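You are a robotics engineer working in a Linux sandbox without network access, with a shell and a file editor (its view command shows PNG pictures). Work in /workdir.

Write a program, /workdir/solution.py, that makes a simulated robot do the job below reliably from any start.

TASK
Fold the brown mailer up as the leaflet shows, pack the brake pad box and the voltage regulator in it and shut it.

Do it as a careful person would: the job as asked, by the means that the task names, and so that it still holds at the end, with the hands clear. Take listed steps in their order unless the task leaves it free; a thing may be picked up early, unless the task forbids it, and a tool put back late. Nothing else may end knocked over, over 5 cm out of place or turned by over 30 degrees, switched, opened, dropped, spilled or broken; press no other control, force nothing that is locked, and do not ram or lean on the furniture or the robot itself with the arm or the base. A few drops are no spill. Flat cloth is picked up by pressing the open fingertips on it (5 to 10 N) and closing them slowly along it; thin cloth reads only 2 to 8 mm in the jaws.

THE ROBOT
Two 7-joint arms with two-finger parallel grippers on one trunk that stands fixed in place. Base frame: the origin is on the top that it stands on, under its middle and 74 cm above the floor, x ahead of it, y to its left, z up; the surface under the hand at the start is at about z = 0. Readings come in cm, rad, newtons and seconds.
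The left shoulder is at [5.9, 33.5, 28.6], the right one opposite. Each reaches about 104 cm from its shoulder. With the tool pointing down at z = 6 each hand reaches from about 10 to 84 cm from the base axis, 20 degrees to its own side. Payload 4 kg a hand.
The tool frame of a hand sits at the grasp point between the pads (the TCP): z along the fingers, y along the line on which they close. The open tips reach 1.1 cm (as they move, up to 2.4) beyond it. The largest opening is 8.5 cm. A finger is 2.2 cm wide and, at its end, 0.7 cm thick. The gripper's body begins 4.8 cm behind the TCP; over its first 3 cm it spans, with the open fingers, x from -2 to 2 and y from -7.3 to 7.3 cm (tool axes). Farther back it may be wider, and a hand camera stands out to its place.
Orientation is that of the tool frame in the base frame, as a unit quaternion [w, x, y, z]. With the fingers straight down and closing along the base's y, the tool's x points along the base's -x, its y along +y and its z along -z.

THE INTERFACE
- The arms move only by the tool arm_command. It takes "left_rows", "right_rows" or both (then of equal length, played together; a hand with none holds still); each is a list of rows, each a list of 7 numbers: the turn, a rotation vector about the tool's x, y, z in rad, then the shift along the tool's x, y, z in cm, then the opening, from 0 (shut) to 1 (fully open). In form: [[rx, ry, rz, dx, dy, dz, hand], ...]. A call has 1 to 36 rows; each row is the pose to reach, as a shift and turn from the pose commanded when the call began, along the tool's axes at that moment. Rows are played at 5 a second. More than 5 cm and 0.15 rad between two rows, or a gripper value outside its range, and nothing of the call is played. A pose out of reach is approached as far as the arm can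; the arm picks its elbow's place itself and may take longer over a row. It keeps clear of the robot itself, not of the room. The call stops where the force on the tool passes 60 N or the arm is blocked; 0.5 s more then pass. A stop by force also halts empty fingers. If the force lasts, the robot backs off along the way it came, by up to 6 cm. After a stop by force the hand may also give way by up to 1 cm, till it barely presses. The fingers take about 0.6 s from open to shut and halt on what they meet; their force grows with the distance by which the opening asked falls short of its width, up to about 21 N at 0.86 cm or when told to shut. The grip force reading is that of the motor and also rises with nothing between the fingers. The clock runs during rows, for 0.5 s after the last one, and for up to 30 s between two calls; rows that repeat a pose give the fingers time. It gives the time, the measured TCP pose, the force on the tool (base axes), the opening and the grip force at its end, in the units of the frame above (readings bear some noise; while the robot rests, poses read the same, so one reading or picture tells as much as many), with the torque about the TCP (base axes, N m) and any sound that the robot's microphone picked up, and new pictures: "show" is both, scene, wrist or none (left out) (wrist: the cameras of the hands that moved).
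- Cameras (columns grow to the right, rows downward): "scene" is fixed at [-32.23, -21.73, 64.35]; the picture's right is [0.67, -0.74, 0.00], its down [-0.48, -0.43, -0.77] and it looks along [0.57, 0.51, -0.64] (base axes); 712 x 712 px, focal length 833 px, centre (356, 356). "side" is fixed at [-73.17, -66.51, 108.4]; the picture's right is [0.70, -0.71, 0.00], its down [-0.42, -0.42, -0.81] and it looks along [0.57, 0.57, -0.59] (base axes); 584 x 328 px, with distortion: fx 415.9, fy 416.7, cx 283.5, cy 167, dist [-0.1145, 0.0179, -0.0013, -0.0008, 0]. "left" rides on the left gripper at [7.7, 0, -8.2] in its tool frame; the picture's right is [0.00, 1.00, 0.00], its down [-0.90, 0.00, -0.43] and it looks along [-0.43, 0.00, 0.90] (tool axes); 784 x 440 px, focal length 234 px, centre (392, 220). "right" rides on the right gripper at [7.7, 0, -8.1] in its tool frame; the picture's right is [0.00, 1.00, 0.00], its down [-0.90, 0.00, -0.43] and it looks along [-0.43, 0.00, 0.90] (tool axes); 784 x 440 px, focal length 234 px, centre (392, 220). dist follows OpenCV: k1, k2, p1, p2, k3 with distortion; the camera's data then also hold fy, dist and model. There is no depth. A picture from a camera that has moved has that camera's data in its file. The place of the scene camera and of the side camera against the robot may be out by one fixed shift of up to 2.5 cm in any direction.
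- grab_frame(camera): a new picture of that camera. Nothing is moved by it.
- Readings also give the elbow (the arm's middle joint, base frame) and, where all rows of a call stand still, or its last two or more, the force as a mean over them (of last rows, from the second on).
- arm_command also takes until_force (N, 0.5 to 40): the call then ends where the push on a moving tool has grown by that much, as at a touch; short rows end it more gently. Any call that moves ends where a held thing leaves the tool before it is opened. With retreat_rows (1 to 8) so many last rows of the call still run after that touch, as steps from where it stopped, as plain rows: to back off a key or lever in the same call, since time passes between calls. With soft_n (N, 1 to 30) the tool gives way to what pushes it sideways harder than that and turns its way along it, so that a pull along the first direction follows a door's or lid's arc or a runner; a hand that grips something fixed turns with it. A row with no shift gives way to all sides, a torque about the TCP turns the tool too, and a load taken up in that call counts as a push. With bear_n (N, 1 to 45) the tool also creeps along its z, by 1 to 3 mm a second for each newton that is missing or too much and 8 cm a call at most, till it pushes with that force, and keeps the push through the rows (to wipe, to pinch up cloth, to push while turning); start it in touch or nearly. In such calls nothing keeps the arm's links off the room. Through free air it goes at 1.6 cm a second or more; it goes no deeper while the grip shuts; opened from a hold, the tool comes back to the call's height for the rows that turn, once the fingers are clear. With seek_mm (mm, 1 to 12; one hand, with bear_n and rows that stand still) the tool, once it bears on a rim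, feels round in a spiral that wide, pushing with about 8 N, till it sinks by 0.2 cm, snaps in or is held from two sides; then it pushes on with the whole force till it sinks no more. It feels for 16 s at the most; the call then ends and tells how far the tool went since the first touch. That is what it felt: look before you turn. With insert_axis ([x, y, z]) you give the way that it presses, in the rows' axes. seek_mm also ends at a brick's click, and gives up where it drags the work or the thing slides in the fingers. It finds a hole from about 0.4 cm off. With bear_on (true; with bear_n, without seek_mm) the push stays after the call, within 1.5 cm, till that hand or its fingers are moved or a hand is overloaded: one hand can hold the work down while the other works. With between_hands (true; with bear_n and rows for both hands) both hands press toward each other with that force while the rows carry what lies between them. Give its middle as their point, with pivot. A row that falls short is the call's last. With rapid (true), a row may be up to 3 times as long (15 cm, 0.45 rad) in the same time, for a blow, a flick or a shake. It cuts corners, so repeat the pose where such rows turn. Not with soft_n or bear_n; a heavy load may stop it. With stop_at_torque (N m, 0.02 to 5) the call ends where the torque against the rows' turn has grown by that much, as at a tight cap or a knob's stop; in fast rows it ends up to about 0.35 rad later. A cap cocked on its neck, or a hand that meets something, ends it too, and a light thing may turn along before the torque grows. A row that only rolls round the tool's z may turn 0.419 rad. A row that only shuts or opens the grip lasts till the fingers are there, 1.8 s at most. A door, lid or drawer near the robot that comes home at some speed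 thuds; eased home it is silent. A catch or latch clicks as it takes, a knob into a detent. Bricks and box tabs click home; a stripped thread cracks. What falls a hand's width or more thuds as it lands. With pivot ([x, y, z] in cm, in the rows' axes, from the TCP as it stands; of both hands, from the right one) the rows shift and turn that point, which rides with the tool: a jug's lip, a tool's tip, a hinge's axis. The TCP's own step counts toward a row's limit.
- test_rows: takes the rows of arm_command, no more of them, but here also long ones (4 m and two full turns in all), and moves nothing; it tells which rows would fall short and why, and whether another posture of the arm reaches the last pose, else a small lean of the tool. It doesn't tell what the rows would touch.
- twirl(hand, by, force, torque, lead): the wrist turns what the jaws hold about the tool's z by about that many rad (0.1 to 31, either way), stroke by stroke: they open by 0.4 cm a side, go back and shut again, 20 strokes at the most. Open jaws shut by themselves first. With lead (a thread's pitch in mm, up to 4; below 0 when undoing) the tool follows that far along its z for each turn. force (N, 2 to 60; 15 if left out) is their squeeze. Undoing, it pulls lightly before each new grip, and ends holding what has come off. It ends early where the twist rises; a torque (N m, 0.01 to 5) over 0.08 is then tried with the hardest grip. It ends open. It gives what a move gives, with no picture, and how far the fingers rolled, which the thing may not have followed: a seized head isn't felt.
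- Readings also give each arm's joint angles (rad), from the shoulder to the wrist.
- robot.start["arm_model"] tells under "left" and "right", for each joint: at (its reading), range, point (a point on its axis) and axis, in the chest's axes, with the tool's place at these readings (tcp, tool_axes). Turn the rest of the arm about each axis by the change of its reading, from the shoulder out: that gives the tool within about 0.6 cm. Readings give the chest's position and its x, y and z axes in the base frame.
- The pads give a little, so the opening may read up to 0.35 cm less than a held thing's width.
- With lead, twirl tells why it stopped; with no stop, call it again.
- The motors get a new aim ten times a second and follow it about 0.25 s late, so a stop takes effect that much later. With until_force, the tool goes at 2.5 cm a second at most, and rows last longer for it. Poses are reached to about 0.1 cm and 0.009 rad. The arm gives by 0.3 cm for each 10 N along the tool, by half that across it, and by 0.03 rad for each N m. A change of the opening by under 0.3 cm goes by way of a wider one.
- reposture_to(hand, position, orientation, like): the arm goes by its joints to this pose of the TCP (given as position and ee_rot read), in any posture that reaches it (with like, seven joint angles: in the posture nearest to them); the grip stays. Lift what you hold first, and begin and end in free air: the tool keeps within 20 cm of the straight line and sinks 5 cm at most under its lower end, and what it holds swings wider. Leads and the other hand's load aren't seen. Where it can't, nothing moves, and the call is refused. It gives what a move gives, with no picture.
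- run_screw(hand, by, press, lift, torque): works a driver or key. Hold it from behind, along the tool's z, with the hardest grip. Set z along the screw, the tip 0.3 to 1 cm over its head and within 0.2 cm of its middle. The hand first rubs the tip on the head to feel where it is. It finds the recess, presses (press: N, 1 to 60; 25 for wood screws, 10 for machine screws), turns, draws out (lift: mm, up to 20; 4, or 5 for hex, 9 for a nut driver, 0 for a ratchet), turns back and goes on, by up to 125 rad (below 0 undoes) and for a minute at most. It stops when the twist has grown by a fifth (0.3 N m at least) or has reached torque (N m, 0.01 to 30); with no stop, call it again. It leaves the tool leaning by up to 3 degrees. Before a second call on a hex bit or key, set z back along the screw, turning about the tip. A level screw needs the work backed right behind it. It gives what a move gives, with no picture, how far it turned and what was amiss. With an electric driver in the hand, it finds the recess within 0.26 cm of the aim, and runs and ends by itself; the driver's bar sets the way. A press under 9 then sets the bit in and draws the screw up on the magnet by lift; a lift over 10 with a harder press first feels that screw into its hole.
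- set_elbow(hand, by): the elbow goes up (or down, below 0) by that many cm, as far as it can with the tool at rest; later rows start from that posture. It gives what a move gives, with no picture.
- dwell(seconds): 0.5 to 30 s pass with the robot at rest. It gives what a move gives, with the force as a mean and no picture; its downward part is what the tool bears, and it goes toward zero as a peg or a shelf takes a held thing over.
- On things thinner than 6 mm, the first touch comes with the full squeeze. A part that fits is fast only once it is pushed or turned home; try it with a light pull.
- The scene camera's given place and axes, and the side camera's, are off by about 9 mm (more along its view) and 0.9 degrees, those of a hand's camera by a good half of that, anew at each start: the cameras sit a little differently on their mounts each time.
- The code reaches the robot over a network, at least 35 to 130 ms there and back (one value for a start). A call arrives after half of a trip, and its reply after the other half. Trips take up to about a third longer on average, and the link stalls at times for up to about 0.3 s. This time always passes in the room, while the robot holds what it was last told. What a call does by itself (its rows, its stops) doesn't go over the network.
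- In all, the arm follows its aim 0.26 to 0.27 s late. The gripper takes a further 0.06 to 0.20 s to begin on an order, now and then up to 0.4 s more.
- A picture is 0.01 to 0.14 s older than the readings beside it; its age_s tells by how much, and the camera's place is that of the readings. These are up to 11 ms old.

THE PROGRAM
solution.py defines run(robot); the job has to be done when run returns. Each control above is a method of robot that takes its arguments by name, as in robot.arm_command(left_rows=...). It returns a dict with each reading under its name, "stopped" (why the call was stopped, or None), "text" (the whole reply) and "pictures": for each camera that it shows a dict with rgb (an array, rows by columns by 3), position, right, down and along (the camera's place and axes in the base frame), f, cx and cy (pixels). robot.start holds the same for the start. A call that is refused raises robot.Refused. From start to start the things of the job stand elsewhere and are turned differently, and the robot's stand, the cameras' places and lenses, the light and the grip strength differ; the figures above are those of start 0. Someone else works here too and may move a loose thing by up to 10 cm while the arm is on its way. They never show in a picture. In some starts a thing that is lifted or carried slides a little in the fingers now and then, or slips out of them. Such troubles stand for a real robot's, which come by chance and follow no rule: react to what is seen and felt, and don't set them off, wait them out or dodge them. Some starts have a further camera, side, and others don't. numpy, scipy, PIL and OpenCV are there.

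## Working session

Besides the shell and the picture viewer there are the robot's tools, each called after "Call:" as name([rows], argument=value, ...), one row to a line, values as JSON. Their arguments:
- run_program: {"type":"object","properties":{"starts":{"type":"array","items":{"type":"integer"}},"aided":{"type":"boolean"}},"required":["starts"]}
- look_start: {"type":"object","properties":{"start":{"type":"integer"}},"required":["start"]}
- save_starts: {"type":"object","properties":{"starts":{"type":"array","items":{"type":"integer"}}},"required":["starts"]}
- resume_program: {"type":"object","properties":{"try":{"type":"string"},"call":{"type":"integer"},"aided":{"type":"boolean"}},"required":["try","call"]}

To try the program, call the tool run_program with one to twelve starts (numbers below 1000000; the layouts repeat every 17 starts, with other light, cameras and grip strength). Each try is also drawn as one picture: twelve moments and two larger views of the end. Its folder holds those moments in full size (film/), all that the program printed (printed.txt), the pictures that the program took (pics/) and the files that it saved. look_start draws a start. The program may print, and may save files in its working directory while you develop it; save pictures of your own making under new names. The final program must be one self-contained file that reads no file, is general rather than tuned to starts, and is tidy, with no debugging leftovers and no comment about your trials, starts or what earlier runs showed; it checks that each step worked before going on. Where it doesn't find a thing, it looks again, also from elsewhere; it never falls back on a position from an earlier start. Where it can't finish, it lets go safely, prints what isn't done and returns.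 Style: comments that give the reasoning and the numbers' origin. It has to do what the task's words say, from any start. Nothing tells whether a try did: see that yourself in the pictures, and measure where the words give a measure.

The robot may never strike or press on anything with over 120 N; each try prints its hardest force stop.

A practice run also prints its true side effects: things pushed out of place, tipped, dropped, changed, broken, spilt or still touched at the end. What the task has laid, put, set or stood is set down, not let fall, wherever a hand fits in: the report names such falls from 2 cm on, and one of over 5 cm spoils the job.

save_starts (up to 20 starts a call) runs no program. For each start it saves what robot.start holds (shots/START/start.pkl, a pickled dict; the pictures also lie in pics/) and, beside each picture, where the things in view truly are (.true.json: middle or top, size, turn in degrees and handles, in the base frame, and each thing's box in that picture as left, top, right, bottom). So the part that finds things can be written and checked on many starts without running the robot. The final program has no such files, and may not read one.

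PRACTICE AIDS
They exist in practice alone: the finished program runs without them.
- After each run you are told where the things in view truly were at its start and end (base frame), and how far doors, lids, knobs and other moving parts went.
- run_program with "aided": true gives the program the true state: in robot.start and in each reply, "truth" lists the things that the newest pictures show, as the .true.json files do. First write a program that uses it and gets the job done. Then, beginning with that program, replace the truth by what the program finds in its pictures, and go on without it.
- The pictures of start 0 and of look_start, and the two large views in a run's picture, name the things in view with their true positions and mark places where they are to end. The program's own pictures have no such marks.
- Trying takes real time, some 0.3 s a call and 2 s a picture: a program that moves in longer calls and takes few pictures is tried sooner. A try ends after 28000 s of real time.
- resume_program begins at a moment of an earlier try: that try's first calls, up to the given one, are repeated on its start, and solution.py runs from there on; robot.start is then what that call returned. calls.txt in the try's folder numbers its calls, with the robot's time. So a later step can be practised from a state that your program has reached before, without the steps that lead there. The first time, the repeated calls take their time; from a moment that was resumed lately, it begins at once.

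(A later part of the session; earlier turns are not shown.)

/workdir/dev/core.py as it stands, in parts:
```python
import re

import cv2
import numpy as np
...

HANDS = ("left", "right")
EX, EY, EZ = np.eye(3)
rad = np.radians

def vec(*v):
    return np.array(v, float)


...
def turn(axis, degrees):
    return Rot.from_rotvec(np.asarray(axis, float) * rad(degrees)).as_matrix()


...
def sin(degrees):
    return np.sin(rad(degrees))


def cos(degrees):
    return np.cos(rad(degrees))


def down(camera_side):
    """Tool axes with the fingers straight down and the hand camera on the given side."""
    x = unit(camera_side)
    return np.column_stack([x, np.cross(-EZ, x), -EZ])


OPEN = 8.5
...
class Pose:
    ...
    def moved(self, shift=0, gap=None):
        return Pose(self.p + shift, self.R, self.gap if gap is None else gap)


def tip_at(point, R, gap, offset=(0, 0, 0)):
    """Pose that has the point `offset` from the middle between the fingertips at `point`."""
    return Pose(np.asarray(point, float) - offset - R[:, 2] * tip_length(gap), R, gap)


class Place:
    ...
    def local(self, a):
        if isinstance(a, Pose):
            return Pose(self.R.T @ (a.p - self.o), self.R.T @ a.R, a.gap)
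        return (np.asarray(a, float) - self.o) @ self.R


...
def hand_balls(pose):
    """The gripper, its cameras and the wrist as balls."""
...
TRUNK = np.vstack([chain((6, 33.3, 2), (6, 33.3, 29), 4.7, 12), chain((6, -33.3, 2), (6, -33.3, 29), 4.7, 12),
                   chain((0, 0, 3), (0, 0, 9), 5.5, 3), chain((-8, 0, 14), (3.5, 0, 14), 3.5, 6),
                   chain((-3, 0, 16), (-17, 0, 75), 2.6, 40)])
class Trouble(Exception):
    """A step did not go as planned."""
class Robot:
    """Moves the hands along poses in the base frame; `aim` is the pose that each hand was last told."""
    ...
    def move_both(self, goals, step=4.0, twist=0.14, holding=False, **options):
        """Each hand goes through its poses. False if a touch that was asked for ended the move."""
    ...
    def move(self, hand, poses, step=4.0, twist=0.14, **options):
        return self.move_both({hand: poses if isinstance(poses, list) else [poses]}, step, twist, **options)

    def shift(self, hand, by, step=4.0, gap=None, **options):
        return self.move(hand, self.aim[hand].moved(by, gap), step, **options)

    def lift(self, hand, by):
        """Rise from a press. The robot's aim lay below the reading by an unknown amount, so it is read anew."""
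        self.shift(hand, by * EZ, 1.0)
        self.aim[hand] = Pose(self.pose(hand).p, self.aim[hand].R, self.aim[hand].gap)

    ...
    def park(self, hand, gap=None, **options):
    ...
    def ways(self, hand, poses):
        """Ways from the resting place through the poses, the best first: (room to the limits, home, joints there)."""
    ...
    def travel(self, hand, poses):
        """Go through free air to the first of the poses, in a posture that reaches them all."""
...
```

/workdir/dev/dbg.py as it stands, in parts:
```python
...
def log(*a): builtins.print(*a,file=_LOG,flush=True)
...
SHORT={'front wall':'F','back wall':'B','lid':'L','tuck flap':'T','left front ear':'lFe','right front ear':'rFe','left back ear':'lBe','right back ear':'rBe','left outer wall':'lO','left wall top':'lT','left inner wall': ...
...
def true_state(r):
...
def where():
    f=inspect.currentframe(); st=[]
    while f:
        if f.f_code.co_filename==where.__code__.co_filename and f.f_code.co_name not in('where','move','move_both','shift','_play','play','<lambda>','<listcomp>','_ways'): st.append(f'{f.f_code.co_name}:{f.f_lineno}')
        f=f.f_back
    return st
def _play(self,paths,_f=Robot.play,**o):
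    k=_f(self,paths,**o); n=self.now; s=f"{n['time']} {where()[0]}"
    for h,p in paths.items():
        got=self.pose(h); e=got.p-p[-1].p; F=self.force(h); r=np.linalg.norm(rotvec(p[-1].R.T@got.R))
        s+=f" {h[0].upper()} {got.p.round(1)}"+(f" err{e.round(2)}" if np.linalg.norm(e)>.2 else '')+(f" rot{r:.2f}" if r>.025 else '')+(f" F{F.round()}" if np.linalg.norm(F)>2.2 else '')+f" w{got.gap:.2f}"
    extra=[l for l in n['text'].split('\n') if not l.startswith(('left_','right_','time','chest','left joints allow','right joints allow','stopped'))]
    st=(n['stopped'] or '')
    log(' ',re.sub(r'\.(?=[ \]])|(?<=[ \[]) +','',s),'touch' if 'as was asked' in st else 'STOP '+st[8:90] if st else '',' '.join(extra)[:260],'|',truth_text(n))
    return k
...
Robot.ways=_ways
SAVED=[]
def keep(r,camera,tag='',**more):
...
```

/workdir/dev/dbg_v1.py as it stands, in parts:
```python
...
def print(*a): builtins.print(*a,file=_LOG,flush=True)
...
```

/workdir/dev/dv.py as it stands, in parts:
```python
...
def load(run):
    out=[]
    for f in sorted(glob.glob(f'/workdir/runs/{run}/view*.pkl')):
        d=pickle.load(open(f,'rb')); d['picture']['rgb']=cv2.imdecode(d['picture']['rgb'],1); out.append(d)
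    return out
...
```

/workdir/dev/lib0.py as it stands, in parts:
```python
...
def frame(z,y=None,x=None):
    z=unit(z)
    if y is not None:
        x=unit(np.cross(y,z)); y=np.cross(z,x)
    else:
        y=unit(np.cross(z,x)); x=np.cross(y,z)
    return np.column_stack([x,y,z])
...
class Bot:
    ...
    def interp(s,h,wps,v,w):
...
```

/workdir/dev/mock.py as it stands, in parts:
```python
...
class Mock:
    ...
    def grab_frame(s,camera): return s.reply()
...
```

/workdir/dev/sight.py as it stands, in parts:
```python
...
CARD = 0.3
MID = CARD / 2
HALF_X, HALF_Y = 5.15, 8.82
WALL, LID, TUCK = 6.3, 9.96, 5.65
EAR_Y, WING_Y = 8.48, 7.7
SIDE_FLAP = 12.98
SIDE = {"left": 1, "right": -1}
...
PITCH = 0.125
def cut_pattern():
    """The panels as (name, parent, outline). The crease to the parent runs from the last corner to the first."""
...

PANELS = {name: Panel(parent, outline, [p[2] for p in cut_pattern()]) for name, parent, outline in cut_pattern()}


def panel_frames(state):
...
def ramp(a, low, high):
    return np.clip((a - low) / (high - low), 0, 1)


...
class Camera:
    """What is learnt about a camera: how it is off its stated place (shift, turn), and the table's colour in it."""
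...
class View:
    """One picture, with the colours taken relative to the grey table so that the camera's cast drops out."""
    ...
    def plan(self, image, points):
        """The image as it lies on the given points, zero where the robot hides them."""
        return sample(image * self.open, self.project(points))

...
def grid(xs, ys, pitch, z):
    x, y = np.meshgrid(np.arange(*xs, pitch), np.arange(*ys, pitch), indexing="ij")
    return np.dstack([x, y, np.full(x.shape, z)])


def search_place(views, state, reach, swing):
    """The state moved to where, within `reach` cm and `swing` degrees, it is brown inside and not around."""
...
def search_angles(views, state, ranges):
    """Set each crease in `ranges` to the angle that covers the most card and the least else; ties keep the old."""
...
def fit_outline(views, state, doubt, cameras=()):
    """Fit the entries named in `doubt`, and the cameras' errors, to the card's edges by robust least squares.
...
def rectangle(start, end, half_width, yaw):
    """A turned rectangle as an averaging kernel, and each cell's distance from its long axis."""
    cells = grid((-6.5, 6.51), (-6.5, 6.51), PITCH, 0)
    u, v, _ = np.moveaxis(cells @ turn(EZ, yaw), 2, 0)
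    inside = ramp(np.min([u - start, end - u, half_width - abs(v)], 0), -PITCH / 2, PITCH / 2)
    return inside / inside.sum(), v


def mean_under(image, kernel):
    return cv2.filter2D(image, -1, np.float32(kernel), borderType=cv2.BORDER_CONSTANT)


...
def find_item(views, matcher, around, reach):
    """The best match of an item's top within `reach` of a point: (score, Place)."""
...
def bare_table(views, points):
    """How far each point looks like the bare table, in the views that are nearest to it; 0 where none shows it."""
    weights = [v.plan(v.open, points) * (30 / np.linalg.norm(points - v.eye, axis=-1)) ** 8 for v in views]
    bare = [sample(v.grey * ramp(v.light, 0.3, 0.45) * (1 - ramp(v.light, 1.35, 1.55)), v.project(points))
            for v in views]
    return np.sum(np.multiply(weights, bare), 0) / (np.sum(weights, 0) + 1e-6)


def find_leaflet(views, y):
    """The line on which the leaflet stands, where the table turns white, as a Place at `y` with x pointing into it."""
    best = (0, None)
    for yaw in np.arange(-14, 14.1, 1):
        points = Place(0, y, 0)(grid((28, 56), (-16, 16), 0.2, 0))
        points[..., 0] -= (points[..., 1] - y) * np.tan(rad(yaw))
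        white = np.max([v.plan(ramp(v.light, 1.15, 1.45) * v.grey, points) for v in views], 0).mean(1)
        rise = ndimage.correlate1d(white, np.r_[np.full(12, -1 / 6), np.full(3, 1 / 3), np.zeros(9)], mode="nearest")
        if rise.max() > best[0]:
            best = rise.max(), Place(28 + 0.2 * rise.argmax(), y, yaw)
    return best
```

View /tmp/v.png

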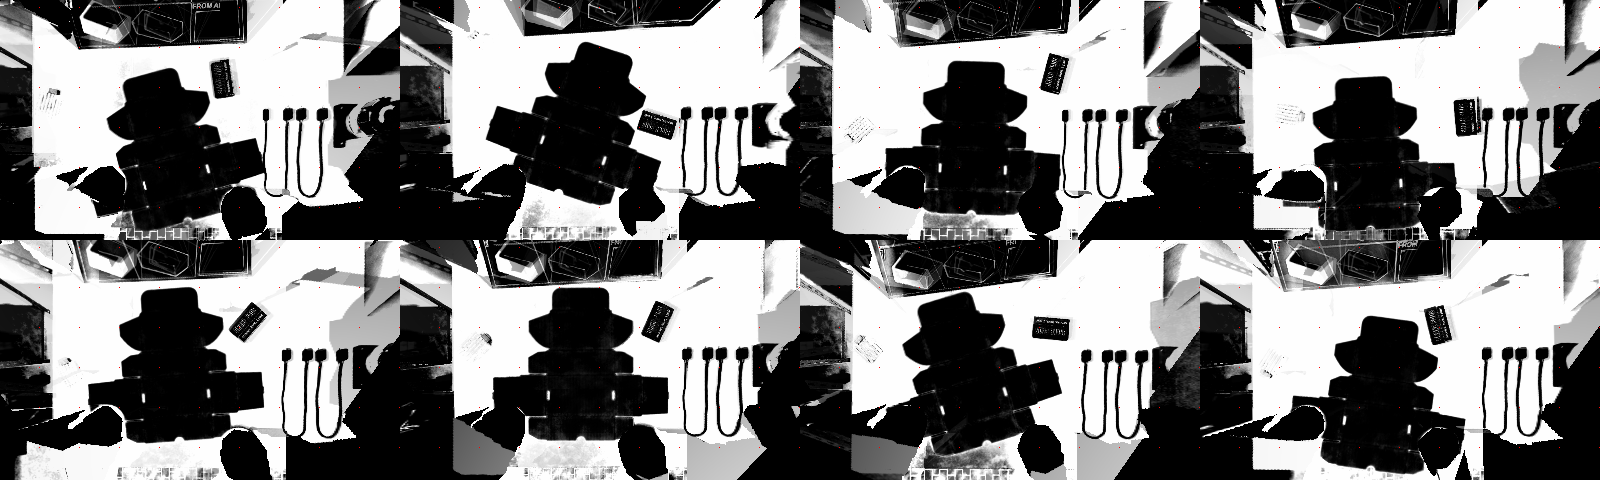

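```bash
cd /workdir/dev && cat m2.py && python3 - <<'E'
s=open('sight.py').read()
a=s.index("def find_leaflet")
s=s[:a]+'''def find_leaflet(views, y):
    """The middle of the leaflet's foot, where the table turns white for 42 cm, with x pointing into it."""
    def best(yaw):
        points = Place(42, y, yaw)(grid((-14, 14), (-40, 40), 0.2, 0))
        white = np.max([v.plan(ramp(v.light, 1.15, 1.45) * v.grey, points) for v in views], 0)
        rise = mean_under(white, np.outer(np.r_[np.full(12, -1 / 6), np.full(3, 1 / 3), np.zeros(10)], np.ones(210) / 210))
        return rise.max(), Place(*points.reshape(-1, 3)[rise.argmax(), :2], yaw)

    return max(map(best, range(-14, 15)), key=lambda found: found[0])
'''
open('sight.py','w').write(s)
E
cat > paths.py <<'E'


# ---------------------------------------------------------------------------------------------------------------
# Paths of the hands, in the mailer's frame.

def way(angle):
    """The direction `angle` degrees up from the mailer's x."""
    return vec(cos(angle), 0, sin(angle))


class Crease:
    """Poses of a gripper at a flap; the crease runs through `hinge`, the flat flap lies toward `out`."""

    def __init__(self, hinge, out, camera, sense=1):
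        self.hinge, self.out, self.sense = np.asarray(hinge, float), out, sense
        self.axis = np.cross(out, EZ)
        self.R = down(camera)

    def way(self, angle):
        return cos(angle) * self.out + sin(angle) * EZ

    def tool(self, slope):
        return turn(self.axis, slope - 90) @ self.R

    def push(self, angle, r, gap=5.0, slope=84, depth=0.0, roll=0, yaw=0):
        """The outer pad, or the side of the shut fingers, on the flap's edge, the tip `depth` beyond it."""
        point = self.hinge + r * self.way(angle) + MID * self.way(angle - 90) - depth * self.way(max(angle, slope))
        Q = turn(self.axis, slope - 90) @ turn(EZ, self.sense * yaw) @ turn(self.out, self.sense * roll)
        aside = -self.sense * (1.1 if gap else 0.7) * self.axis
        return tip_at(point + aside, Q @ self.R, gap, Q @ ((gap / 2 or -1.1) * self.out + aside))

    def poke(self, angle, r, slope):
        """Shut tips on the flap's outer face, touching it with the corner that is nearer to it."""
        clear = MID + 1.1 * abs(cos(angle - slope))
        return tip_at(self.hinge + r * self.way(angle) + clear * self.way(angle - 90), self.tool(slope), 0)

    def pinch(self, slope, r, shift=0):
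        return tip_at(self.hinge + shift + r * self.way(slope), self.tool(slope), 0)


def leaning_hold(x, lean=33):
    return tip_at([x, 0, CARD + 1.1 * sin(lean)], turn(EY, -lean) @ down(-EX), OPEN)


SQUEEZE = [(3.0, 3.0, 0.4), (2.6, -1.5, 0.4), (2.6, -1.5, -0.8), (2.4, -0.5, -2), (2.0, -0.3, -3.3), (1.0, -0.2, -3.5)]


def ear_path(side, end, slope, rest):
    out, inward = side * EY, -end * EX
    R = turn(side * EX, slope - 90) @ down(-out)
    hinge = vec(end * (HALF_X + MID), side * EAR_Y, 1.8)
    thick = 1.1 * sin(slope)

    def from_side(a, y, roll=0):
        return tip_at(hinge + a * inward + y * out, turn(R[:, 2], side * end * roll) @ R, 0)

    def from_above(angle):
        point = hinge + turn(EZ, side * end * angle) @ (3.9 * out - thick * inward)
        return tip_at(point, turn(EZ, side * end * (max(angle, -25) - 90)) @ R, 0)

    def jaws(a, b, y):
        return tip_at(hinge + (a + b) / 2 * inward + (y + thick) * out + thick * EZ * np.clip(-y, 0, 1), R, a - b)

    if slope < 45:
        first = from_side(4.67 * sin(rest) - 2.1, 2.6, 45)
        sweep = [first.back(4), first] + [from_side(*a) for a in ((-1.2, 3.5, 20), (0.6, 3.6), (2, 3), (3, 2))]
    else:
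        first = from_above(rest - 20)
        sweep = [first.moved(6 * EZ), first] + [from_above(a) for a in range(-20, 81, 20)]
    squeeze = [jaws(*a) for a in SQUEEZE + 4 * [(0.4, 0.4, -3.5)]]
    leave = [jaws(*a) for a in 4 * [(1.1, -0.3, -3.5)] + [(4.5, 0.1, -3.0), (4.5, 0.1, -0.5), (4.5, 0, 2)]]
    return sweep, squeeze, leave + [leave[-1].back(6)]


def rising_path(c, side):
    path = []
    for angle, depth, spin in ((15, 1.4, 0), (35, 1.6, 0), (50, 1.6, 0), (60, 1.6, 0), (70, 1.8, 30), (80, 1.8, 60),
                               (90, 1.8, 90)):
        a = c.push(angle, SIDE_FLAP - 0.1, 0, 50, depth)
        path.append(Pose(a.p - spin / 90 * 1.5 * EX, turn(a.R[:, 2], side * spin) @ a.R, 0))
    return path


def astride(side, inner, outer, shut=False):
    a, b = (vec(1, side * y, z) for y, z in (inner, outer))
    tilt = np.degrees(np.arctan2(inner[1] - outer[1], outer[0] - inner[0]))
    R = turn(EY, 4 * (side > 0)) @ turn(side * EX, -tilt) @ down(-EX)
    return tip_at(a, R, 0) if shut else tip_at((a + b) / 2, R, np.linalg.norm(a - b))


ROLL = [((7.7, 10.3), (11.9, 6.8)), ((6.1, 9.4), (10.3, 5.9)), ((5.1, 8), (9.3, 5)), ((4.8, 6.8), (9.1, 4.8)),
        ((5, 4.9), (9.05, 3.8)), ((5.4, 3), (9.1, 2.3)), ((6, 1.7), (9.1, 1.3)), ((6.8, 1.3), (9.1, 1.2))]


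def lid_point(lid, u, back=88):
    return vec(HALF_X, 0, MID) + WALL * way(back) + u * way(lid)


def tuck_grip(side, lid, tuck, back=88, gap=0):
    along = way(lid + tuck)
    R = np.column_stack([along, np.cross(-side * EY, along), -side * EY])
    return tip_at(lid_point(lid, LID, back) + 4.0 * along + side * 4.4 * EY, R, 0).moved(gap=gap)


def wing_path(side, lid):
    out, up = side * EY, way(lid)
    R = np.column_stack([up, np.cross(-out, up), -out])

    def jaws(a, b, y):
        return tip_at(lid_point(lid, 5.8) + (a + b) / 2 * way(lid + 90) + (WING_Y + y) * out, R, a - b)

    sweep = [jaws(a, a, y) for a, y in ((-1.8, 8), (-1.8, 4.2), (0.6, 4.1), (2, 3.5), (3, 2.2))]
    squeeze = [jaws(*a) for a in SQUEEZE + 4 * [(0.3, 0.3, -3.5)]]
    leave = [jaws(*a) for a in 4 * [(1.1, -0.3, -3.5)] + [(4.5, -0.4, -3.0), (5.6, -0.4, -0.5), (5.6, -0.4, 3)]]
    return sweep, squeeze, leave


def fork(lid, a, angle, gap, clear=0.0):
    """The rear fingertip on the lid, `a` from the tuck's crease; the front one `angle` below the lid's plane."""
    rear = lid_point(lid, LID - a, 91) + (MID + clear) * way(lid - 90)
    return tip_at(rear + gap / 2 * way(lid + angle), turn(EY, 180 - lid - angle) @ down(-EY), gap)


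def prop(x, y, z):
    return tip_at([HALF_X + MID + 1.1 + x, y, z], turn(EZ, -12) @ turn(EX, -50) @ down(-EX), 0)


def item_grip(gap, flip=0, lean=0):
    """In an item's frame."""
    R = turn(EZ, flip) @ turn(EY, lean) @ down(-EX)
    return tip_at([0, 0, 0.6 + 0.5 * abs(sin(lean))], R, 4.5).moved(gap=gap)
E
cat > steps.py <<'E'


# ---------------------------------------------------------------------------------------------------------------
# The job.

class Item:
    def __init__(self, name, hand, length, width, matcher):
        self.name, self.hand, self.length, self.width, self.matcher = name, hand, length, width, matcher
        self.place = self.spot = None


def require(condition, otherwise):
    if not condition:
        raise Trouble(otherwise)


class Job:
    def __init__(self, robot):
        self.bot = Robot(robot)
        self.cameras = {"scene": Camera(1.5, 0.02), "left": Camera(0.5, 0.01), "right": Camera(0.5, 0.01)}
        self.state = dict(dict.fromkeys(CREASES, 0.0), x=18, y=30, yaw=0)
        self.items = [Item("voltage regulator", "left", 6.8, 4.4, regulator_match),
                      Item("brake pad box", "right", 8.5, 4.8, brake_box_match)]
        self.holds = {}
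        self.work = self.leaflet = None

    @property
    def box(self):
        return Place(self.state["x"], self.state["y"], self.state["yaw"])

    # Looking.

    def view(self, camera):
        picture = self.bot.io.grab_frame(camera=camera)["pictures"][camera]
        return View(picture, self.cameras[camera], np.vstack([TRUNK, *map(self.bot.balls, HANDS)]))

    def views_from(self, hand, stations):
        poses = [Pose([x, y, 20], down(side), OPEN) for x, y, side in stations]
        self.bot.travel(hand, poses)
        views = []
        for pose in poses:
            self.bot.move(hand, [pose, pose])
            views.append(self.view(hand))
        self.bot.park(hand)
        return views

    def look(self, **ranges):
        """Find the mailer anew; gives the state as seen. `ranges` are the creases whose angles are in doubt."""
        views = [self.view(camera) for camera in self.cameras]
        doubt = {**dict.fromkeys(CREASES, 3), **dict.fromkeys(ranges, 10), "x": 2, "y": 2, "yaw": 6}
        seen, quality = fit_outline(views, search_angles(views, self.state, ranges), doubt)
        if quality < 0.7:
            other = search_place(views, self.state, 14, 40)
            other = fit_outline(views, search_angles(views, other, ranges), doubt)
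            seen, quality = max((seen, quality), other, key=lambda fit: fit[1])
        require(quality > 0.3, "the mailer is not to be seen as it should be")
        self.state.update({k: seen[k] for k in ("x", "y", "yaw", *ranges)})
        return seen

    def survey(self):
        for hand in HANDS:
            self.bot.park(hand, OPEN)
        scene = self.view("scene")
        self.state = search_place([scene], self.state, 36, 60)
        y = self.state["y"]
        near = min(y, 25)
        right = self.views_from("right", [(22, near - 10, -EY), (22, near + 2, EY), (30, near - 28, -EX)])
        left = self.views_from("left", [(31, y + 18, -EX), (31, y + 6, -EY)])
        views = [scene] + right + left
        self.state = search_place(right + left, self.state, 8, 12)
        self.state, quality = fit_outline(views, self.state, {"x": 3, "y": 3, "yaw": 10}, self.cameras.values())
        require(quality > 0.6, "the flat mailer is not to be seen")
        score, self.leaflet = find_leaflet(right + left, y)
        require(score > 0.4, "the leaflet is not to be seen")
        for item in self.items:
            score, item.place = find_item(right + left, item.matcher, (28, y + 20 * SIDE[item.hand]), 28)
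            require(score > 0.36, f"the {item.name} is not to be seen")
        self.plan_places(views)

    def plan_places(self, views):
        points = grid((10, 50), (-35, 85), PITCH, 0.3)
        taken = np.float32(bare_table(views, points) < 0.4)
        taken = cv2.morphologyEx(taken, cv2.MORPH_OPEN, np.ones((5, 5)))
        for item in self.items:
            taken[(abs(item.place.local(points)) < [item.length / 2 + 1.6, item.width / 2 + 1.6, 1]).all(2)] = 0
        self.work = Place(28.3, 17.5, 0)
        crowded = mean_under(taken, rectangle(-5.8, 5.8, 3.8, 0)[0])
        for item in self.items:
            aside = SIDE[item.hand] * (points[..., 1] - self.work.y) - 29
            cost = 500 * crowded + np.hypot(points[..., 0] - 34, aside) + 100 * ((aside < 0) | (points[..., 0] < 30))
            item.spot = Place(*points.reshape(-1, 3)[cost.argmin(), :2], 0)

    def clearance(self, pose):
        """Room between the hand and the robot's fixed parts or the leaflet, which leans back by 28 degrees."""
        balls = hand_balls(pose)
        x, y, z = self.leaflet.local(balls[:, :3]).T
        leaflet = np.max([z * sin(28) - x * cos(28), abs(y) - 22, z - 27], 0)
        trunk = (cdist(balls[:, :3], TRUNK[:, :3]) - TRUNK[:, 3]).min(1) - 1
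        return (np.minimum(leaflet, trunk) - balls[:, 3]).min()

    def choose(self, hand, options):
        """The first of the lists of poses that the arm reaches well and freely, else the best."""
        def merit(poses):
            clear = min(1.5, *map(self.clearance, poses)) / 10
            return min(clear, self.bot.ways(hand, poses)[0][0]) if clear > -0.1 else clear - 1

        merits = []
        for poses in options:
            merits.append(merit(poses))
            if merits[-1] > 0.14:
                break
        return int(np.argmax(merits))

    # The two items.

    def spot_item(self, item, hand):
        score, place = find_item([self.view(hand)], item.matcher, item.place.o, 14)
        require(score > 0.36, f"the {item.name} is not to be seen")
        shift, item.place = np.linalg.norm(place.o - item.place.o), place
        return shift

    def pick(self, item, goals, leans):
        """Take the item so that it can be set at one of the goals. Gives the hand's pose there."""
        bot, hand = self.bot, item.hand
        for _ in range(4):
            options = [(item_grip(item.width + 1.8, flip, lean), goal) for lean in leans for flip in (0, 180)
                       for goal in goals(lean)]
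            eye = lambda grip: Pose(item.place.o + vec(0, 0, 19) - item.place(grip).R @ vec(7.7, 0, -8.2),
                                    item.place(grip).R, OPEN)
            route = lambda grip, goal: [item.place(grip).moved(9 * EZ, OPEN), item.place(grip),
                                        item.place(grip).moved(8 * EZ), goal.moved(8 * EZ), goal]
            grip, goal = options[self.choose(hand, [route(*option) for option in options])]
            bot.travel(hand, route(grip, goal))
            before = item.place
            if self.spot_item(item, hand) > 2 or abs(sin(item.place.yaw - before.yaw)) > 0.25:
                continue
            if cos(item.place.yaw - before.yaw) < 0:
                grip = Place(0, 0, 180)(grip)
            low = item.place(grip)
            bot.move(hand, [low.moved(2 * EZ)] * 3)
            if not bot.move(hand, low, 0.4, until_force=5) and bot.aim[hand].p[2] > low.p[2] + 0.4:
                continue
            bot.move(hand, [bot.aim[hand].moved(gap=0)] * 4, 1.5)
            if abs(bot.pose(hand).gap - item.width + 0.15) < 0.4:
                return goal
            self.let_go(hand, OPEN)
        raise Trouble(f"the {item.name} could not be gripped")

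    def set_aside(self, item):
        bot, hand = self.bot, item.hand
        goal = self.pick(item, lambda lean: [item.spot(item_grip(0, flip, lean)) for flip in (0, 180)],
                         (0, 14, -14, 28, -28, 40))
        bot.move(hand, [bot.aim[hand].moved(2.5 * EZ), goal.moved(2.5 * EZ), goal.moved(1.2 * EZ)], 2.5, holding=True)
        bot.move(hand, goal, 0.3, until_force=4)
        item.place = item.spot
        self.let_go(hand, item.width + 2)

    def pack(self, item):
        bot, hand, side = self.bot, item.hand, SIDE[item.hand]
        self.release()
        grip, tilt = item_grip(0), turn(side * EX, 22)
        inside = Pose(vec(0.45, side * 1.5, CARD + 0.05) + tilt @ (grip.p + side * item.width / 2 * EY), tilt @ grip.R, 0)
        self.pick(item, lambda lean: [self.box(inside)], [0])
        bot.move(hand, [bot.aim[hand].moved(10 * EZ), self.box(inside).moved(9 * EZ)], 2.5, holding=True)
        self.look()
        goal = self.box(inside)
        bot.move(hand, goal.moved(8 * EZ), holding=True)
        bot.move(hand, goal, 0.5, until_force=4, holding=True)
        require(bot.aim[hand].p[2] < goal.p[2] + 1.2, f"the {item.name} does not go in")
        goal = bot.aim[hand]
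        loose = goal.moved(side * 0.4 * goal.R[:, 1], item.width + 1.2)
        bot.move(hand, [goal.moved(gap=item.width - 0.5), loose, loose, loose, loose.back(9)], 1)
        bot.park(hand)

    # Holding the mailer.

    def approach(self, hand, poses, **ranges):
        """Go to the first of the poses, which are in the mailer's frame, and see that it is still there."""
        for _ in range(3):
            before = self.box
            self.bot.travel(hand, before(poses))
            self.look(**ranges)
            if np.linalg.norm(self.box(poses[0]).p - before(poses[0]).p) < 2.5:
                return self.bot.move(hand, self.box(poses[0]))
        raise Trouble("the mailer does not stay in its place")

    def bear(self, hand, pose, force):
        bot = self.bot
        bot.move(hand, pose.moved(0.4 * EZ), 1.5)
        bot.move(hand, [pose.moved(0.3 * EZ)] * 8, bear_n=force, bear_on=True, insert_axis=(pose.R.T @ -EZ).tolist())
        require(np.linalg.norm(bot.force(hand)) > force / 2, "the hand does not bear on the mailer")

    def hold(self, hand, name, pose, force):
        if self.holds.get(hand) != name:
            self.release()
            self.approach(hand, [pose.moved(8 * EZ), pose])
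            self.holds[hand] = name
            self.bear(hand, self.box(pose), force)

    def release(self):
        for hand in self.holds:
            self.bot.lift(hand, 2)
            self.bot.park(hand)
        self.holds = {}

    def pinch(self, hand, pose):
        """Shut the fingers on one layer of card."""
        bot = self.bot
        bot.move(hand, [pose.moved(gap=bot.aim[hand].gap), pose.moved(gap=0.8)] + [pose.moved(gap=0)] * 3, 0.8)
        require(bot.pose(hand).gap > 0.12, "the fingers have missed the card")

    def let_go(self, hand, gap=4.0):
        a = self.bot.aim[hand].moved(gap=gap)
        self.bot.move(hand, [a, a, a, a.back(5)], 1.5)
        self.bot.park(hand)

    def draw_back(self):
        """Drag the flat blank away from the leaflet till a finger fits behind its far end."""
        def room():
            return -self.leaflet.local(self.box(PANELS["tuck"].corners))[:, 0].max()

        for _ in range(4):
            if room() > 2.6:
                return
            self.hold("right", "lid", leaning_hold(14.5), 12)
            self.bot.shift("right", -1.3 * (3.5 - room()) * EX, 0.5, bear_n=12,
                           insert_axis=(self.bot.aim["right"].R.T @ -EZ).tolist())
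            self.release()
            self.look()
        raise Trouble("the mailer's far end is too near the leaflet")

    def straighten(self):
        """Slide the mailer to the place of work by its front wall."""
        grip = tip_at([-HALF_X, -3.5, 3.5], down(-EY), 0)
        for _ in range(3):
            off = self.work.local(self.box.o)
            if -0.5 < off[0] < 1 and abs(off[1]) < 1.2 and abs(self.box.yaw - self.work.yaw) < 4:
                return
            self.release()
            self.approach("right", [grip.moved(5 * EZ, 4.5), grip])
            self.pinch("right", self.box(grip))
            self.bot.move("right", self.work(grip), 1.0, 0.06)
            self.state.update(x=self.work.x, y=self.work.y, yaw=self.work.yaw)
            self.let_go("right")
            self.look()
        raise Trouble("the mailer does not come to the place of work")

    # Folding.

    def raise_flap(self, hand, c, length, later, gap, slope, preload, ramp=64):
        def at(height, r, slope=slope, depth=0, roll=0, yaw=8):
            return c.push(np.degrees(height / length), r, gap, slope, depth, roll, yaw)

        bot, start, r = self.bot, at(0, length + 0.9), length - preload
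        self.approach(hand, [start.moved(8 * EZ), start] + later)
        box = self.box
        bot.move(hand, box([start.moved(2.5 * EZ), start.moved(1.4 * EZ), start.moved(0.6 * EZ)]))
        bot.move(hand, box(start.moved(-0.5 * EZ)), 0.1, until_force=3)
        table = (bot.aim[hand].p - start.p) * EZ
        c.hinge = c.hinge + table
        bot.move(hand, box([at(0, length + 0.8), at(0, length - 1.2)]), 0.15, until_force=4)
        c.hinge = c.hinge + (box.local(bot.aim[hand]).p - at(0, length).p) @ c.out * c.out
        bot.move(hand, box([at(0, r)] * 5), 0.2)
        bot.move(hand, box([at(0.3, r), at(1.1, r), at(1.1, r, roll=20)]), 0.25, 0.07)
        bot.move(hand, box([at(1.5, r, (slope + ramp) / 2, 0, 20, 0), at(1.7, r, ramp, 0, 20, 0),
                            at(2.2, length - 0.2, ramp, 0.7, 20, 0)]), 0.25, 0.07)
        c.hinge = c.hinge - table

    def back_wall(self):
        def plate(back, lid, slope, pull=0.0):
            return c.pinch(slope, 2.75, WALL * way(back) + (LID + pull) * way(lid) - (WALL + LID) * EX)

        def presser(angle):
            return self.box(Crease([HALF_X, -2, MID], EX, EX).poke(angle, 5.0, 66))

        bot, far = self.bot, self.work
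        near = Place(11, far.y, 0)
        c = Crease([HALF_X + WALL + LID, 0, MID], EX, -EY)
        self.draw_back()
        self.hold("right", "lid", leaning_hold(14.5), 25)
        later = near([plate(0, 0, 70), plate(70, 70, 72)]) + far([plate(110, 110, 95), plate(172, 110, 104)])
        self.raise_flap("left", c, TUCK, [self.box.local(pose) for pose in later], 5.0, 84, 0.65)
        edge = TUCK - 0.65
        bot.move("left", self.box([c.push(angle, r, 5, slope) for angle, r, slope in (
            (35, edge, 78), (45, edge, 70), (56, edge - 0.2, 64), (72, edge - 0.5, 64), (80, 2.75, 64))]), 0.6)
        bot.move("left", self.box([c.push(80, 2.75, 3, 64), c.push(74, 2.75, 1, 68)] + [plate(0, 0, 70)] * 4), 0.35)
        require(bot.pose("left").gap > 0.12, "the tuck flap did not come up")

        c.hinge[0] = HALF_X + WALL + LID
        bot.lift("right", 2)
        bot.move("right", near(leaning_hold(-1, 20)).moved(2 * EZ))
        bot.move("left", near(plate(0, 0, 70)), 1.0, 0.06, holding=True)
        self.state.update(x=near.x, y=near.y, yaw=near.yaw, tuck=70)
        self.look()
        self.bear("right", self.box(leaning_hold(-1, 20)), 25)
        pressed = bot.pose("right")
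        bot.move("left", self.box([plate(a, a, max(66, a), np.interp(a, (30, 60), (0.5, 0.1)))
                                   for a in (0, 0, 0, 3, 6, *range(10, 75, 5))]), 1, holding=True)
        bot.move("left", self.box(plate(74, 74, 100)), 1, holding=True)
        bot.lift("right", 0.9)
        bot.move("right", pressed.moved(0.25 * EZ, OPEN))
        bot.move_both({"left": [far(plate(78, 78, 105))], "right": [far(leaning_hold(-1)).moved(0.25 * EZ)]}, 1.0,
                      holding=True)
        self.bear("right", far(leaning_hold(-1)), 20)
        self.state.update({"x": far.x, "y": far.y, "yaw": far.yaw, "back wall": 75, "tuck": 30})
        self.look(**{"back wall": (60, 90), "tuck": (10, 50)})

        bot.move("left", self.box([plate(a, a, s) for a, s in ((80, 102), (90, 100), (100, 97), (112, 95))]), 1)
        bot.lift("right", 2)
        self.holds = {}
        a = bot.aim["right"]
        bot.move("right", [a.moved(vec(0, -20, 0), OPEN), Pose(a.p + vec(4, -24, 8), down(-EX), 0)])
        beside, above = presser(128).moved(vec(1, -22, 5)), presser(128).moved(vec(1, 0, 3))
        bot.travel("right", [beside, presser(128), presser(175)])
        bot.move("left", self.box([plate(122, 122, 99), plate(132, 132, 104)]), 1, holding=True)
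        bot.move("right", [above, presser(122)], 2)
        for pushed, back, lid in ((132, 131, 131), (148, 142, 127), (164, 152, 119), (180, 160, 112)):
            bot.move_both({"left": [self.box(plate(back, lid, 104))], "right": [presser(pushed)]}, 0.3)
        bot.move_both({"left": self.box([plate(back, lid, 104) for back, lid in ((150, 117), (140, 120), (132, 116))]),
                       "right": [presser(angle) for angle in (158, 140, 120)]})
        bot.move("right", [above, beside], 2)
        bot.move("left", self.box([plate(120, 103, 96), plate(100, 83, 78), plate(83, 66, 62)]), 1)
        self.let_go("left", 6)
        bot.park("right")
        self.state.update({"back wall": 82, "lid": -17, "tuck": -4, "left back ear": -24, "right back ear": -24})

    def hold_floor(self, hand):
        self.straighten()
        spot, force = ([2.3, 7.5, CARD], 40) if hand == "left" else ([1.5, -7.5, CARD], 30)
        self.hold(hand, "floor", tip_at(spot, down(-EX), OPEN), force)

    def front_wall(self):
        def sweep():
            return [c.push(a, WALL - 0.1, 0, np.interp(a, (60, 150), (86, 64)), np.interp(a, (25, 60), (0.3, 1.0)))
                    for a in range(30, 181, 10)]

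        bot, c = self.bot, Crease([-HALF_X, -2.2, MID], -EX, -EX)
        self.hold("left", "floor", tip_at([2.3, 7.5, CARD], down(-EX), OPEN), 40)
        self.raise_flap("right", c, WALL, sweep(), 0, 89, 0.75)
        path = self.box(sweep())
        bot.move("right", path[:9], 0.7)
        bot.move("right", path[9:], 0.35)
        bot.move("right", path[:3:-1], 1.5)
        bot.shift("right", 8 * EZ)
        self.state.update({"front wall": 90, "left front ear": -40, "right front ear": -40})
        self.look(**{"front wall": (0, 110)})
        bot.park("right")
        require(self.state["front wall"] > 70, "the front wall does not stand")

    def double_over(self, hand, name, sweep, squeeze, leave):
        bot = self.bot
        bot.move(hand, self.box(sweep), 0.8)
        bot.move(hand, self.box(squeeze), 0.35)
        layers = bot.pose(hand).gap / CARD
        bot.move(hand, self.box(leave), 0.4)
        require(layers > 1.5, f"the {name} did not fold")
        self.state[name] = 95

    def ear(self, hand, end):
        name = f"{hand} {end} ear"
        self.hold_floor(OTHER[hand])
        paths = ear_path(SIDE[hand], 1 if end == "back" else -1, 78 if name == "right front ear" else 30,
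                         self.state[name])
        self.approach(hand, [paths[0][0].moved(4 * EZ)] + sum(paths, []))
        self.double_over(hand, name, *paths)
        self.bot.park(hand)

    def side_wall(self, hand):
        bot, side = self.bot, SIDE[hand]
        if hand == "left":
            self.hold_floor("right")
        else:
            self.hold("left", "beside", tip_at([-0.2, 4.8, CARD + 0.2], turn(EY, 4) @ turn(EX, -10) @ down(EY), 0), 35)
        c = Crease([2.5, side * HALF_Y, MID], side * EY, -side * EY, side)
        tip_over = [astride(side, *a, shut=True) for a in ROLL[:2]]
        roll = [astride(side, *a) for a in ROLL[1:2] * 2 + ROLL[1:]]
        self.raise_flap(hand, c, SIDE_FLAP, rising_path(c, side) + tip_over + roll, 0, 90, 0.4 - 0.05 * side, 50)
        box, clicks = self.box, bot.clicks
        bot.move(hand, box(rising_path(c, side) + tip_over), 0.8, 0.1)
        bot.move(hand, box(roll), 0.4)
        bot.move(hand, [box(astride(side, (8.3, 1.2), (9, 1.2), shut=True))] * 5, 0.3)
        layers = bot.pose(hand).gap / CARD
        loose = bot.aim[hand].moved(gap=1.8)
        bot.move(hand, [loose, loose, loose, loose.moved(7 * EZ)], 1)
        require(layers > 2, f"the {hand} side wall did not roll over")
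        top = box(astride(side, (8.3, 6.7), (9, 6.7), shut=True))
        bot.move(hand, [top.moved(1.5 * EZ)] * 2 + [top.moved(0.2 * EZ)], 0.5)
        bot.move(hand, [top] * 8, bear_n=28)
        bot.lift(hand, 2)
        bot.park(hand)
        self.state.update({f"{hand} {part}": 90 for part in ("outer wall", "wall top", "inner wall", "front ear", "back ear")})
        self.state.update({"front wall": 87, "back wall": 85})
        require(bot.clicks > clicks, f"the {hand} side wall's tab did not click home")

    def take_tuck(self, hand):
        """Pinch the tuck flap from the side, as it stands."""
        def grip():
            back, lid, tuck = (self.state[name] for name in ranges)
            return tuck_grip(SIDE[hand], back + lid, tuck, back, 5.5)

        ranges = {"back wall": (80, 95), "lid": (-35, 70), "tuck": (-30, 80)}
        self.release()
        self.straighten()
        self.approach(hand, [grip().back(8), grip(), tuck_grip(SIDE[hand], 80, 0)] + sum(wing_path(SIDE[hand], 80), []),
                      **ranges)
        self.bot.move(hand, self.box(grip().back(6)))
        self.pinch(hand, self.box(grip()))

    def wings(self):
        bot = self.bot
        self.take_tuck("right")
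        bot.move("right", self.box(tuck_grip(-1, 80, 0)), 1)
        self.state.update({"back wall": 88, "lid": -8, "tuck": 0})
        paths, grip = wing_path(1, 80), tuck_grip(1, 80, 0, gap=3)
        self.approach("left", sum(paths, []) + [grip, tuck_grip(1, 100, 45), tuck_grip(1, 120, 92)])
        self.double_over("left", "left wing", *paths)
        bot.move("left", self.box([grip.back(6.5), grip]), 1.5)
        self.pinch("left", self.box(grip))
        loose = bot.aim["right"].moved(gap=3)
        bot.move("right", [loose, loose, loose, loose.back(11)], 1.5)
        self.double_over("right", "right wing", *wing_path(-1, 80))
        bot.park("right")

    def close_lid(self):
        bot = self.bot
        bot.move("left", self.box([tuck_grip(1, 80 + 42 * t, 90 * t, 90) for t in np.linspace(0, 1, 12)]), 1)
        self.state.update({"back wall": 90, "lid": 32, "tuck": 90})
        wide = fork(122, 5.5, 37, OPEN, 0.9)
        way_in = [fork(lid, 5.8, 43, 5.7) for lid in (124, 130, 140, 147, 151, 155)]
        over = [fork(lid, 5.8, angle, gap) for lid, angle, gap in (
            (159, 36, 5.7), (163, 25, 6.1), (167, 14, 7), (172, 5, 7.8), (179, -4, 7.8))]
        home = [over[-1].moved(2.5 * EZ), fork(180, 1.8, 0, 0, 3), fork(180, 1.8, 0, 0, 3), fork(180, 1.8, 0, 0, 0.3)]
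        self.approach("right", [wide.back(5), wide] + way_in + over + home)
        box = self.box
        bot.move("right", box(wide), 0.7)
        bot.move("right", [box(fork(122, 5.5, 38, 7.1))] * 3, 1)
        loose = bot.aim["left"].moved(0.3 * box.R @ way(122), 0.8)
        bot.move("left", [loose] * 4, 1)
        bot.move("left", loose.back(8), 1)
        bot.move("left", box([prop(1.8, 12, 7), prop(1.8, 0.5, 3)]), 1.5)
        bot.move("left", box(prop(0, 0.5, 3)), 0.3)
        for pose in way_in + over + home:
            bot.move("right", box(pose), 0.5)
        bot.move("right", [box(home[-1])] * 8, bear_n=10)
        bot.lift("right", 8)
        bot.move("left", box([prop(1.8, 0.5, 3), prop(1.8, 12, 7)]), 1.5)
        bot.park("left")
        self.state.update({"lid": 90, "front wall": 87})
        self.look(lid=(20, 95))
        bot.park("right")
        require(self.state["lid"] > 82, "the lid has sprung open")

    def steps(self):
        return ([("look at the table", self.survey)]
                + [(f"set the {item.name} aside", partial(self.set_aside, item)) for item in self.items]
                + [("fold up the back wall", self.back_wall), ("fold up the front wall", self.front_wall)]
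                + [(f"fold in the {hand} {end} ear", partial(self.ear, hand, end))
                   for hand in ("right", "left") for end in ("front", "back")]
                + [(f"roll over the {hand} side wall", partial(self.side_wall, hand)) for hand in HANDS]
                + [(f"pack the {item.name}", partial(self.pack, item)) for item in self.items]
                + [("fold in the lid's wings", self.wings), ("shut the lid", self.close_lid)])


def run(robot):
    job = Job(robot)
    for name, step in job.steps():
        print(name)
        try:
            step()
        except (Trouble, robot.Refused) as trouble:
            print(trouble)
            return
E
grep -n "def slow" -A6 dbg_v1.py
python3 - <<'E'
s=open('/workdir/dev/core.py').read()
s=s.replace("import re\n","import re\nfrom functools import partial\n")
s=s.replace('HANDS = ("left", "right")\n','HANDS = ("left", "right")\nOTHER = {"left": "right", "right": "left"}\n')
s=s.replace('''self.gap if gap is None else gap)

''','''self.gap if gap is None else gap)

    def back(self, by):
        """Drawn back along the fingers."""
        return self.moved(-by * self.R[:, 2])

''',1)
open('/workdir/dev/core.py','w').write(s)
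s=open('/workdir/dev/sight.py').read()
s=s.replace("for name, parent, outline in cut_pattern()}\n","for name, parent, outline in cut_pattern()}\nCREASES = list(PANELS)[1:]\n")
open('/workdir/dev/sight.py','w').write(s)
E
python3 - <<'E'
import pickle
d=pickle.load(open('/workdir/runs/041_start0/view001.pkl','rb'))
print([k for k in d]); print([t for t in d['truth'] if 'wall' in t['name']][:2])
E
```

```text
def go(bot,y):
    for h in HANDS: bot.park(h)
    snap(bot)
    for hand,views in (('right',((22,-10,-EY),(20,-1,-EX),(22,2,EY))),('left',((31,14,-EX),(31,6,-EY)))):
        if y>35 and hand=='right': continue
        for x,dy,side in views:
            bot.travel(hand,[Pose([x,y+dy,20],down(side),OPEN)]); bot.now=bot.io.dwell(seconds=0.5); snap(bot,hand)
        bot.park(hand)
def run(robot):
    bot=Robot(robot); p,_,T=true_state(robot.start)
    go(bot,p[1])
    for name,hand in (('brake pad box','right'),('voltage regulator','left')):
        x,y=T[name]['centre'][:2]
        lean=20 if hand=='left' and np.hypot(x-6,y-33.5)<25 else 0
        bot.travel(hand,[Pose([x+4*sin(lean),y,11],turn(EY,lean)@down(-EX),OPEN)]); bot.now=bot.io.dwell(seconds=0.5); snap(bot,hand); bot.park(hand)
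def dry(robot):
    go(Robot(robot),16)
31:def slow(bot,hand,poses,step=1):
32-    for i,p in enumerate(poses):
33-        bot.move(hand,[p,p,p,p],step); tr(bot.now,f"{i} F{np.round(bot.now[hand+'_ft_force'],1)} M{bot.now[hand+'_torque']} {bot.now['stopped'] or ''}")
34-def look(bot):
35-    bot.move('left',bot.aim['left'],show='scene')
['stopped', 'text', 'time', 'left_position', 'left_ee_rot', 'left_ft_force', 'left_mean force', 'left_torque', 'left_gripper_width', 'left_finger_force', 'left_joint angles', 'left_elbow', 'right_position', 'right_ee_rot', 'right_ft_force', 'right_mean force', 'right_torque', 'right_gripper_width', 'right_finger_force', 'right_joint angles', 'right_elbow', 'chest position', 'chest axes', 'truth', 'taken', 'picture', 'camera', 'tag']
[{'name': 'brown mailer right outer wall', 'centre': [10.6, 4.4, 0.2], 'moves': 'turns', 'axis': [-0.97, -0.25, 0.0], 'pivot': [9.8, 7.5, 0.2], 'now': -0.0, 'shut_open': [90.0, 0.0]}, {'name': 'brown mailer right wall top', 'centre': [11.5, 1.0, 0.2], 'moves': 'turns', 'axis': [-0.97, -0.25, 0.0], 'pivot': [11.4, 1.4, 0.2], 'now': -0.0, 'shut_open': [90.0, 0.0]}]
```

```bash
cd /workdir/dev && python3 - <<'E'
s=open('steps.py').read()
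s=s.replace('''        for pose in way_in + over + home:
            bot.move("right", box(pose), 0.5)
''','''        bot.move("right", [box(pose) for pose in way_in + over + home for _ in range(5)], 1)
''')
s=s.replace('bot.move("right", path[9:], 0.35)','bot.move("right", path[9:] + path[-1:] * 4, 0.35)')
open('steps.py','w').write(s)
s=open('dbg.py').read()
s=s[:s.index("SAVED=[]")]
s=s.replace('''s=f"{n['time']} {where()[0]}"''','''s=f"{CALLS[0]} {where()[0]}"''')
s+='''SAVED=[]; CALLS=[0]; OVERRIDE=False; FROM=None; UPTO=None; TRUTH={}
class Counted:
    def __init__(s,r): s.r=r; s.start=r.start; s.Refused=r.Refused
    def __getattr__(s,k):
        def f(**o):
            out=getattr(s.r,k)(**o); CALLS[0]+=1
            TRUTH.update({t['name']:t for t in out.get('truth',[])})
            if k=='reposture_to' and out['stopped']: log('REPOSTURE',out['stopped'][:150])
            return out
        return f
def truth(): return true_state({'truth':list(TRUTH.values())})
def _vinit(self,picture,camera,balls,_f=View.__init__):
    _f(self,picture,camera,balls); p=dict(picture); p['rgb']=cv2.imencode('.png',np.asarray(p['rgb'],np.uint8))[1]
    SAVED.append(dict(picture=p,cam=dict(vars(camera)),balls=balls))
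View.__init__=_vinit
def true_dict():
    p,ang,T=truth()
    if p is None: return None
    return dict({k.replace(' flap','').replace('lid wing','wing'):ang.get(v,np.nan) for k,v in SHORT.items()},x=p[0],y=p[1],yaw=p[2])
ABBR={k.replace(' flap','').replace('lid wing','wing'):v for k,v in SHORT.items()}
def dump(kind,**more):
    pickle.dump(dict(more,views=SAVED[:],truth=true_dict(),things=dict(TRUTH),where=where()),open(f'{kind}{CALLS[0]:04d}.pkl','wb')); SAVED.clear()
QUAL=[0]
def fit_outline(*a,_f=fit_outline):
    out=_f(*a); QUAL.append(round(float(out[1]),2)); return out
def _look(self,_f=Job.look,**ranges):
    before=dict(self.state); QUAL.clear(); SAVED.clear(); t0=_time.time()
    try: seen=_f(self,**ranges)
    finally: dump('look',state=before,ranges=ranges)
    t=true_dict()
    s=f"  {CALLS[0]} LOOK q{QUAL} {seen['x']:.1f} {seen['y']:.1f} {seen['yaw']:.0f} "+' '.join(f'{ABBR[k]}={seen[k]:.0f}' for k in ranges)
    if t:
        s+=' ERR '+' '.join(f"{seen[k]-t[k]:.2f}" for k in ('x','y','yaw'))+' '+' '.join(f'{ABBR[k]}{seen[k]-t[k]:+.0f}' for k in CREASES if abs(seen[k]-t[k])>(3 if k in ranges else 9))
        if OVERRIDE: self.state.update({k:t[k] for k in ('x','y','yaw',*ranges)})
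    log(s); return seen
Job.look=_look
def _spot(self,item,*a,_f=Job.spot_item):
    SAVED.clear(); before=vars(item.place)
    try: out=_f(self,item,*a)
    finally: dump('item',name=item.name,before=before)
    t=TRUTH.get(item.name); P=item.place
    log(f"  {CALLS[0]} ITEM {P.x:.1f} {P.y:.1f} {P.yaw}",f"ERR {P.local(t['centre'])[:2].round(2)} {(P.yaw-t['yaw']+90)%180-90}" if t else ''); return out
Job.spot_item=_spot
def _survey(self,_f=Job.survey):
    try: _f(self)
    finally: dump('survey')
    t=true_dict(); f=lambda P:f'({P.x:.1f} {P.y:.1f} {P.yaw:.0f})'
    log('  SURVEY',QUAL[-1],f(self.box),[round(float(self.state[k]-t[k]),2) for k in ('x','y','yaw')] if t else '','leaflet',f(self.leaflet),'work',f(self.work),[f(i.place)+'>'+f(i.spot) for i in self.items])
Job.survey=_survey
def plain(a):
    if isinstance(a,(Pose,Place,Camera)): return (type(a).__name__,dict(vars(a)))
    if isinstance(a,Item): return ('Item',plain(dict(vars(a),matcher=a.matcher.__name__)))
    if isinstance(a,dict): return {k:plain(v) for k,v in a.items()}
    return [plain(v) for v in a] if isinstance(a,list) else a
def rich(a):
    if isinstance(a,tuple) and len(a)==2 and isinstance(a[0],str) and a[0] in('Pose','Place','Camera','Item'):
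        o=object.__new__(globals()[a[0]]); vars(o).update(rich(a[1]))
        if a[0]=='Item': o.matcher=globals()[o.matcher]
        return o
    if isinstance(a,dict): return {k:rich(v) for k,v in a.items()}
    return [rich(v) for v in a] if isinstance(a,list) else a
def _steps(self,_f=Job.steps):
    out=_f(self)
    if FROM:
        import base64
        d=rich(pickle.loads(base64.b64decode(FROM))); out=out[[n for n,_ in out].index(d.pop('step')):]; self.bot.aim=d.pop('aim'); CALLS[0]=d.pop('calls'); vars(self).update(d)
    for name,step in out:
        pickle.dump(plain(dict({k:v for k,v in vars(self).items() if k!='bot'},aim=self.bot.aim,step=name,calls=CALLS[0])),open(f'step{CALLS[0]:04d}.pkl','wb'))
        log('STEP',CALLS[0],name,self.bot.now['time'],round(_time.time()-_T0))
        if UPTO and UPTO in name: return
        yield name,step
Job.steps=_steps; _T0=_time.time()
def run(robot,_f=run):
    import traceback
    try: _f(Counted(robot))
    except Exception: log(traceback.format_exc()); raise
    finally:
        t=true_dict(); log('END',CALLS[0],round(_time.time()-_T0),' '.join(f'{ABBR.get(k,k)}={v:.0f}' for k,v in (t or {}).items()))
'''
open('dbg.py','w').write(s)
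E
cat > B <<'E'
#!/usr/bin/env python3
# B [o] [from=RUN:CALL] [upto=text] : build ../solution.py with the development hooks
import sys,glob,base64,py_compile
d='/workdir/dev/'; s=''.join(open(d+f+'.py').read() for f in ('core','sight','paths','steps','dbg'))
for a in sys.argv[1:]:
    if a=='o': s+='OVERRIDE=True\n'
    elif a.startswith('upto='): s+=f'UPTO={a[5:]!r}\n'
    elif a.startswith('from='):
        r,c=a[5:].split(':'); s+=f"FROM={base64.b64encode(open(f'/workdir/runs/{r}/step{int(c):04d}.pkl','rb').read())!r}\n"
    else: s+=open(d+a).read()
open('/workdir/solution.py','w').write(s); py_compile.compile('/workdir/solution.py',doraise=True)
E
sed -i 's/^        print(name)$//' steps.py; ./B o
```

```text
(no output)
```

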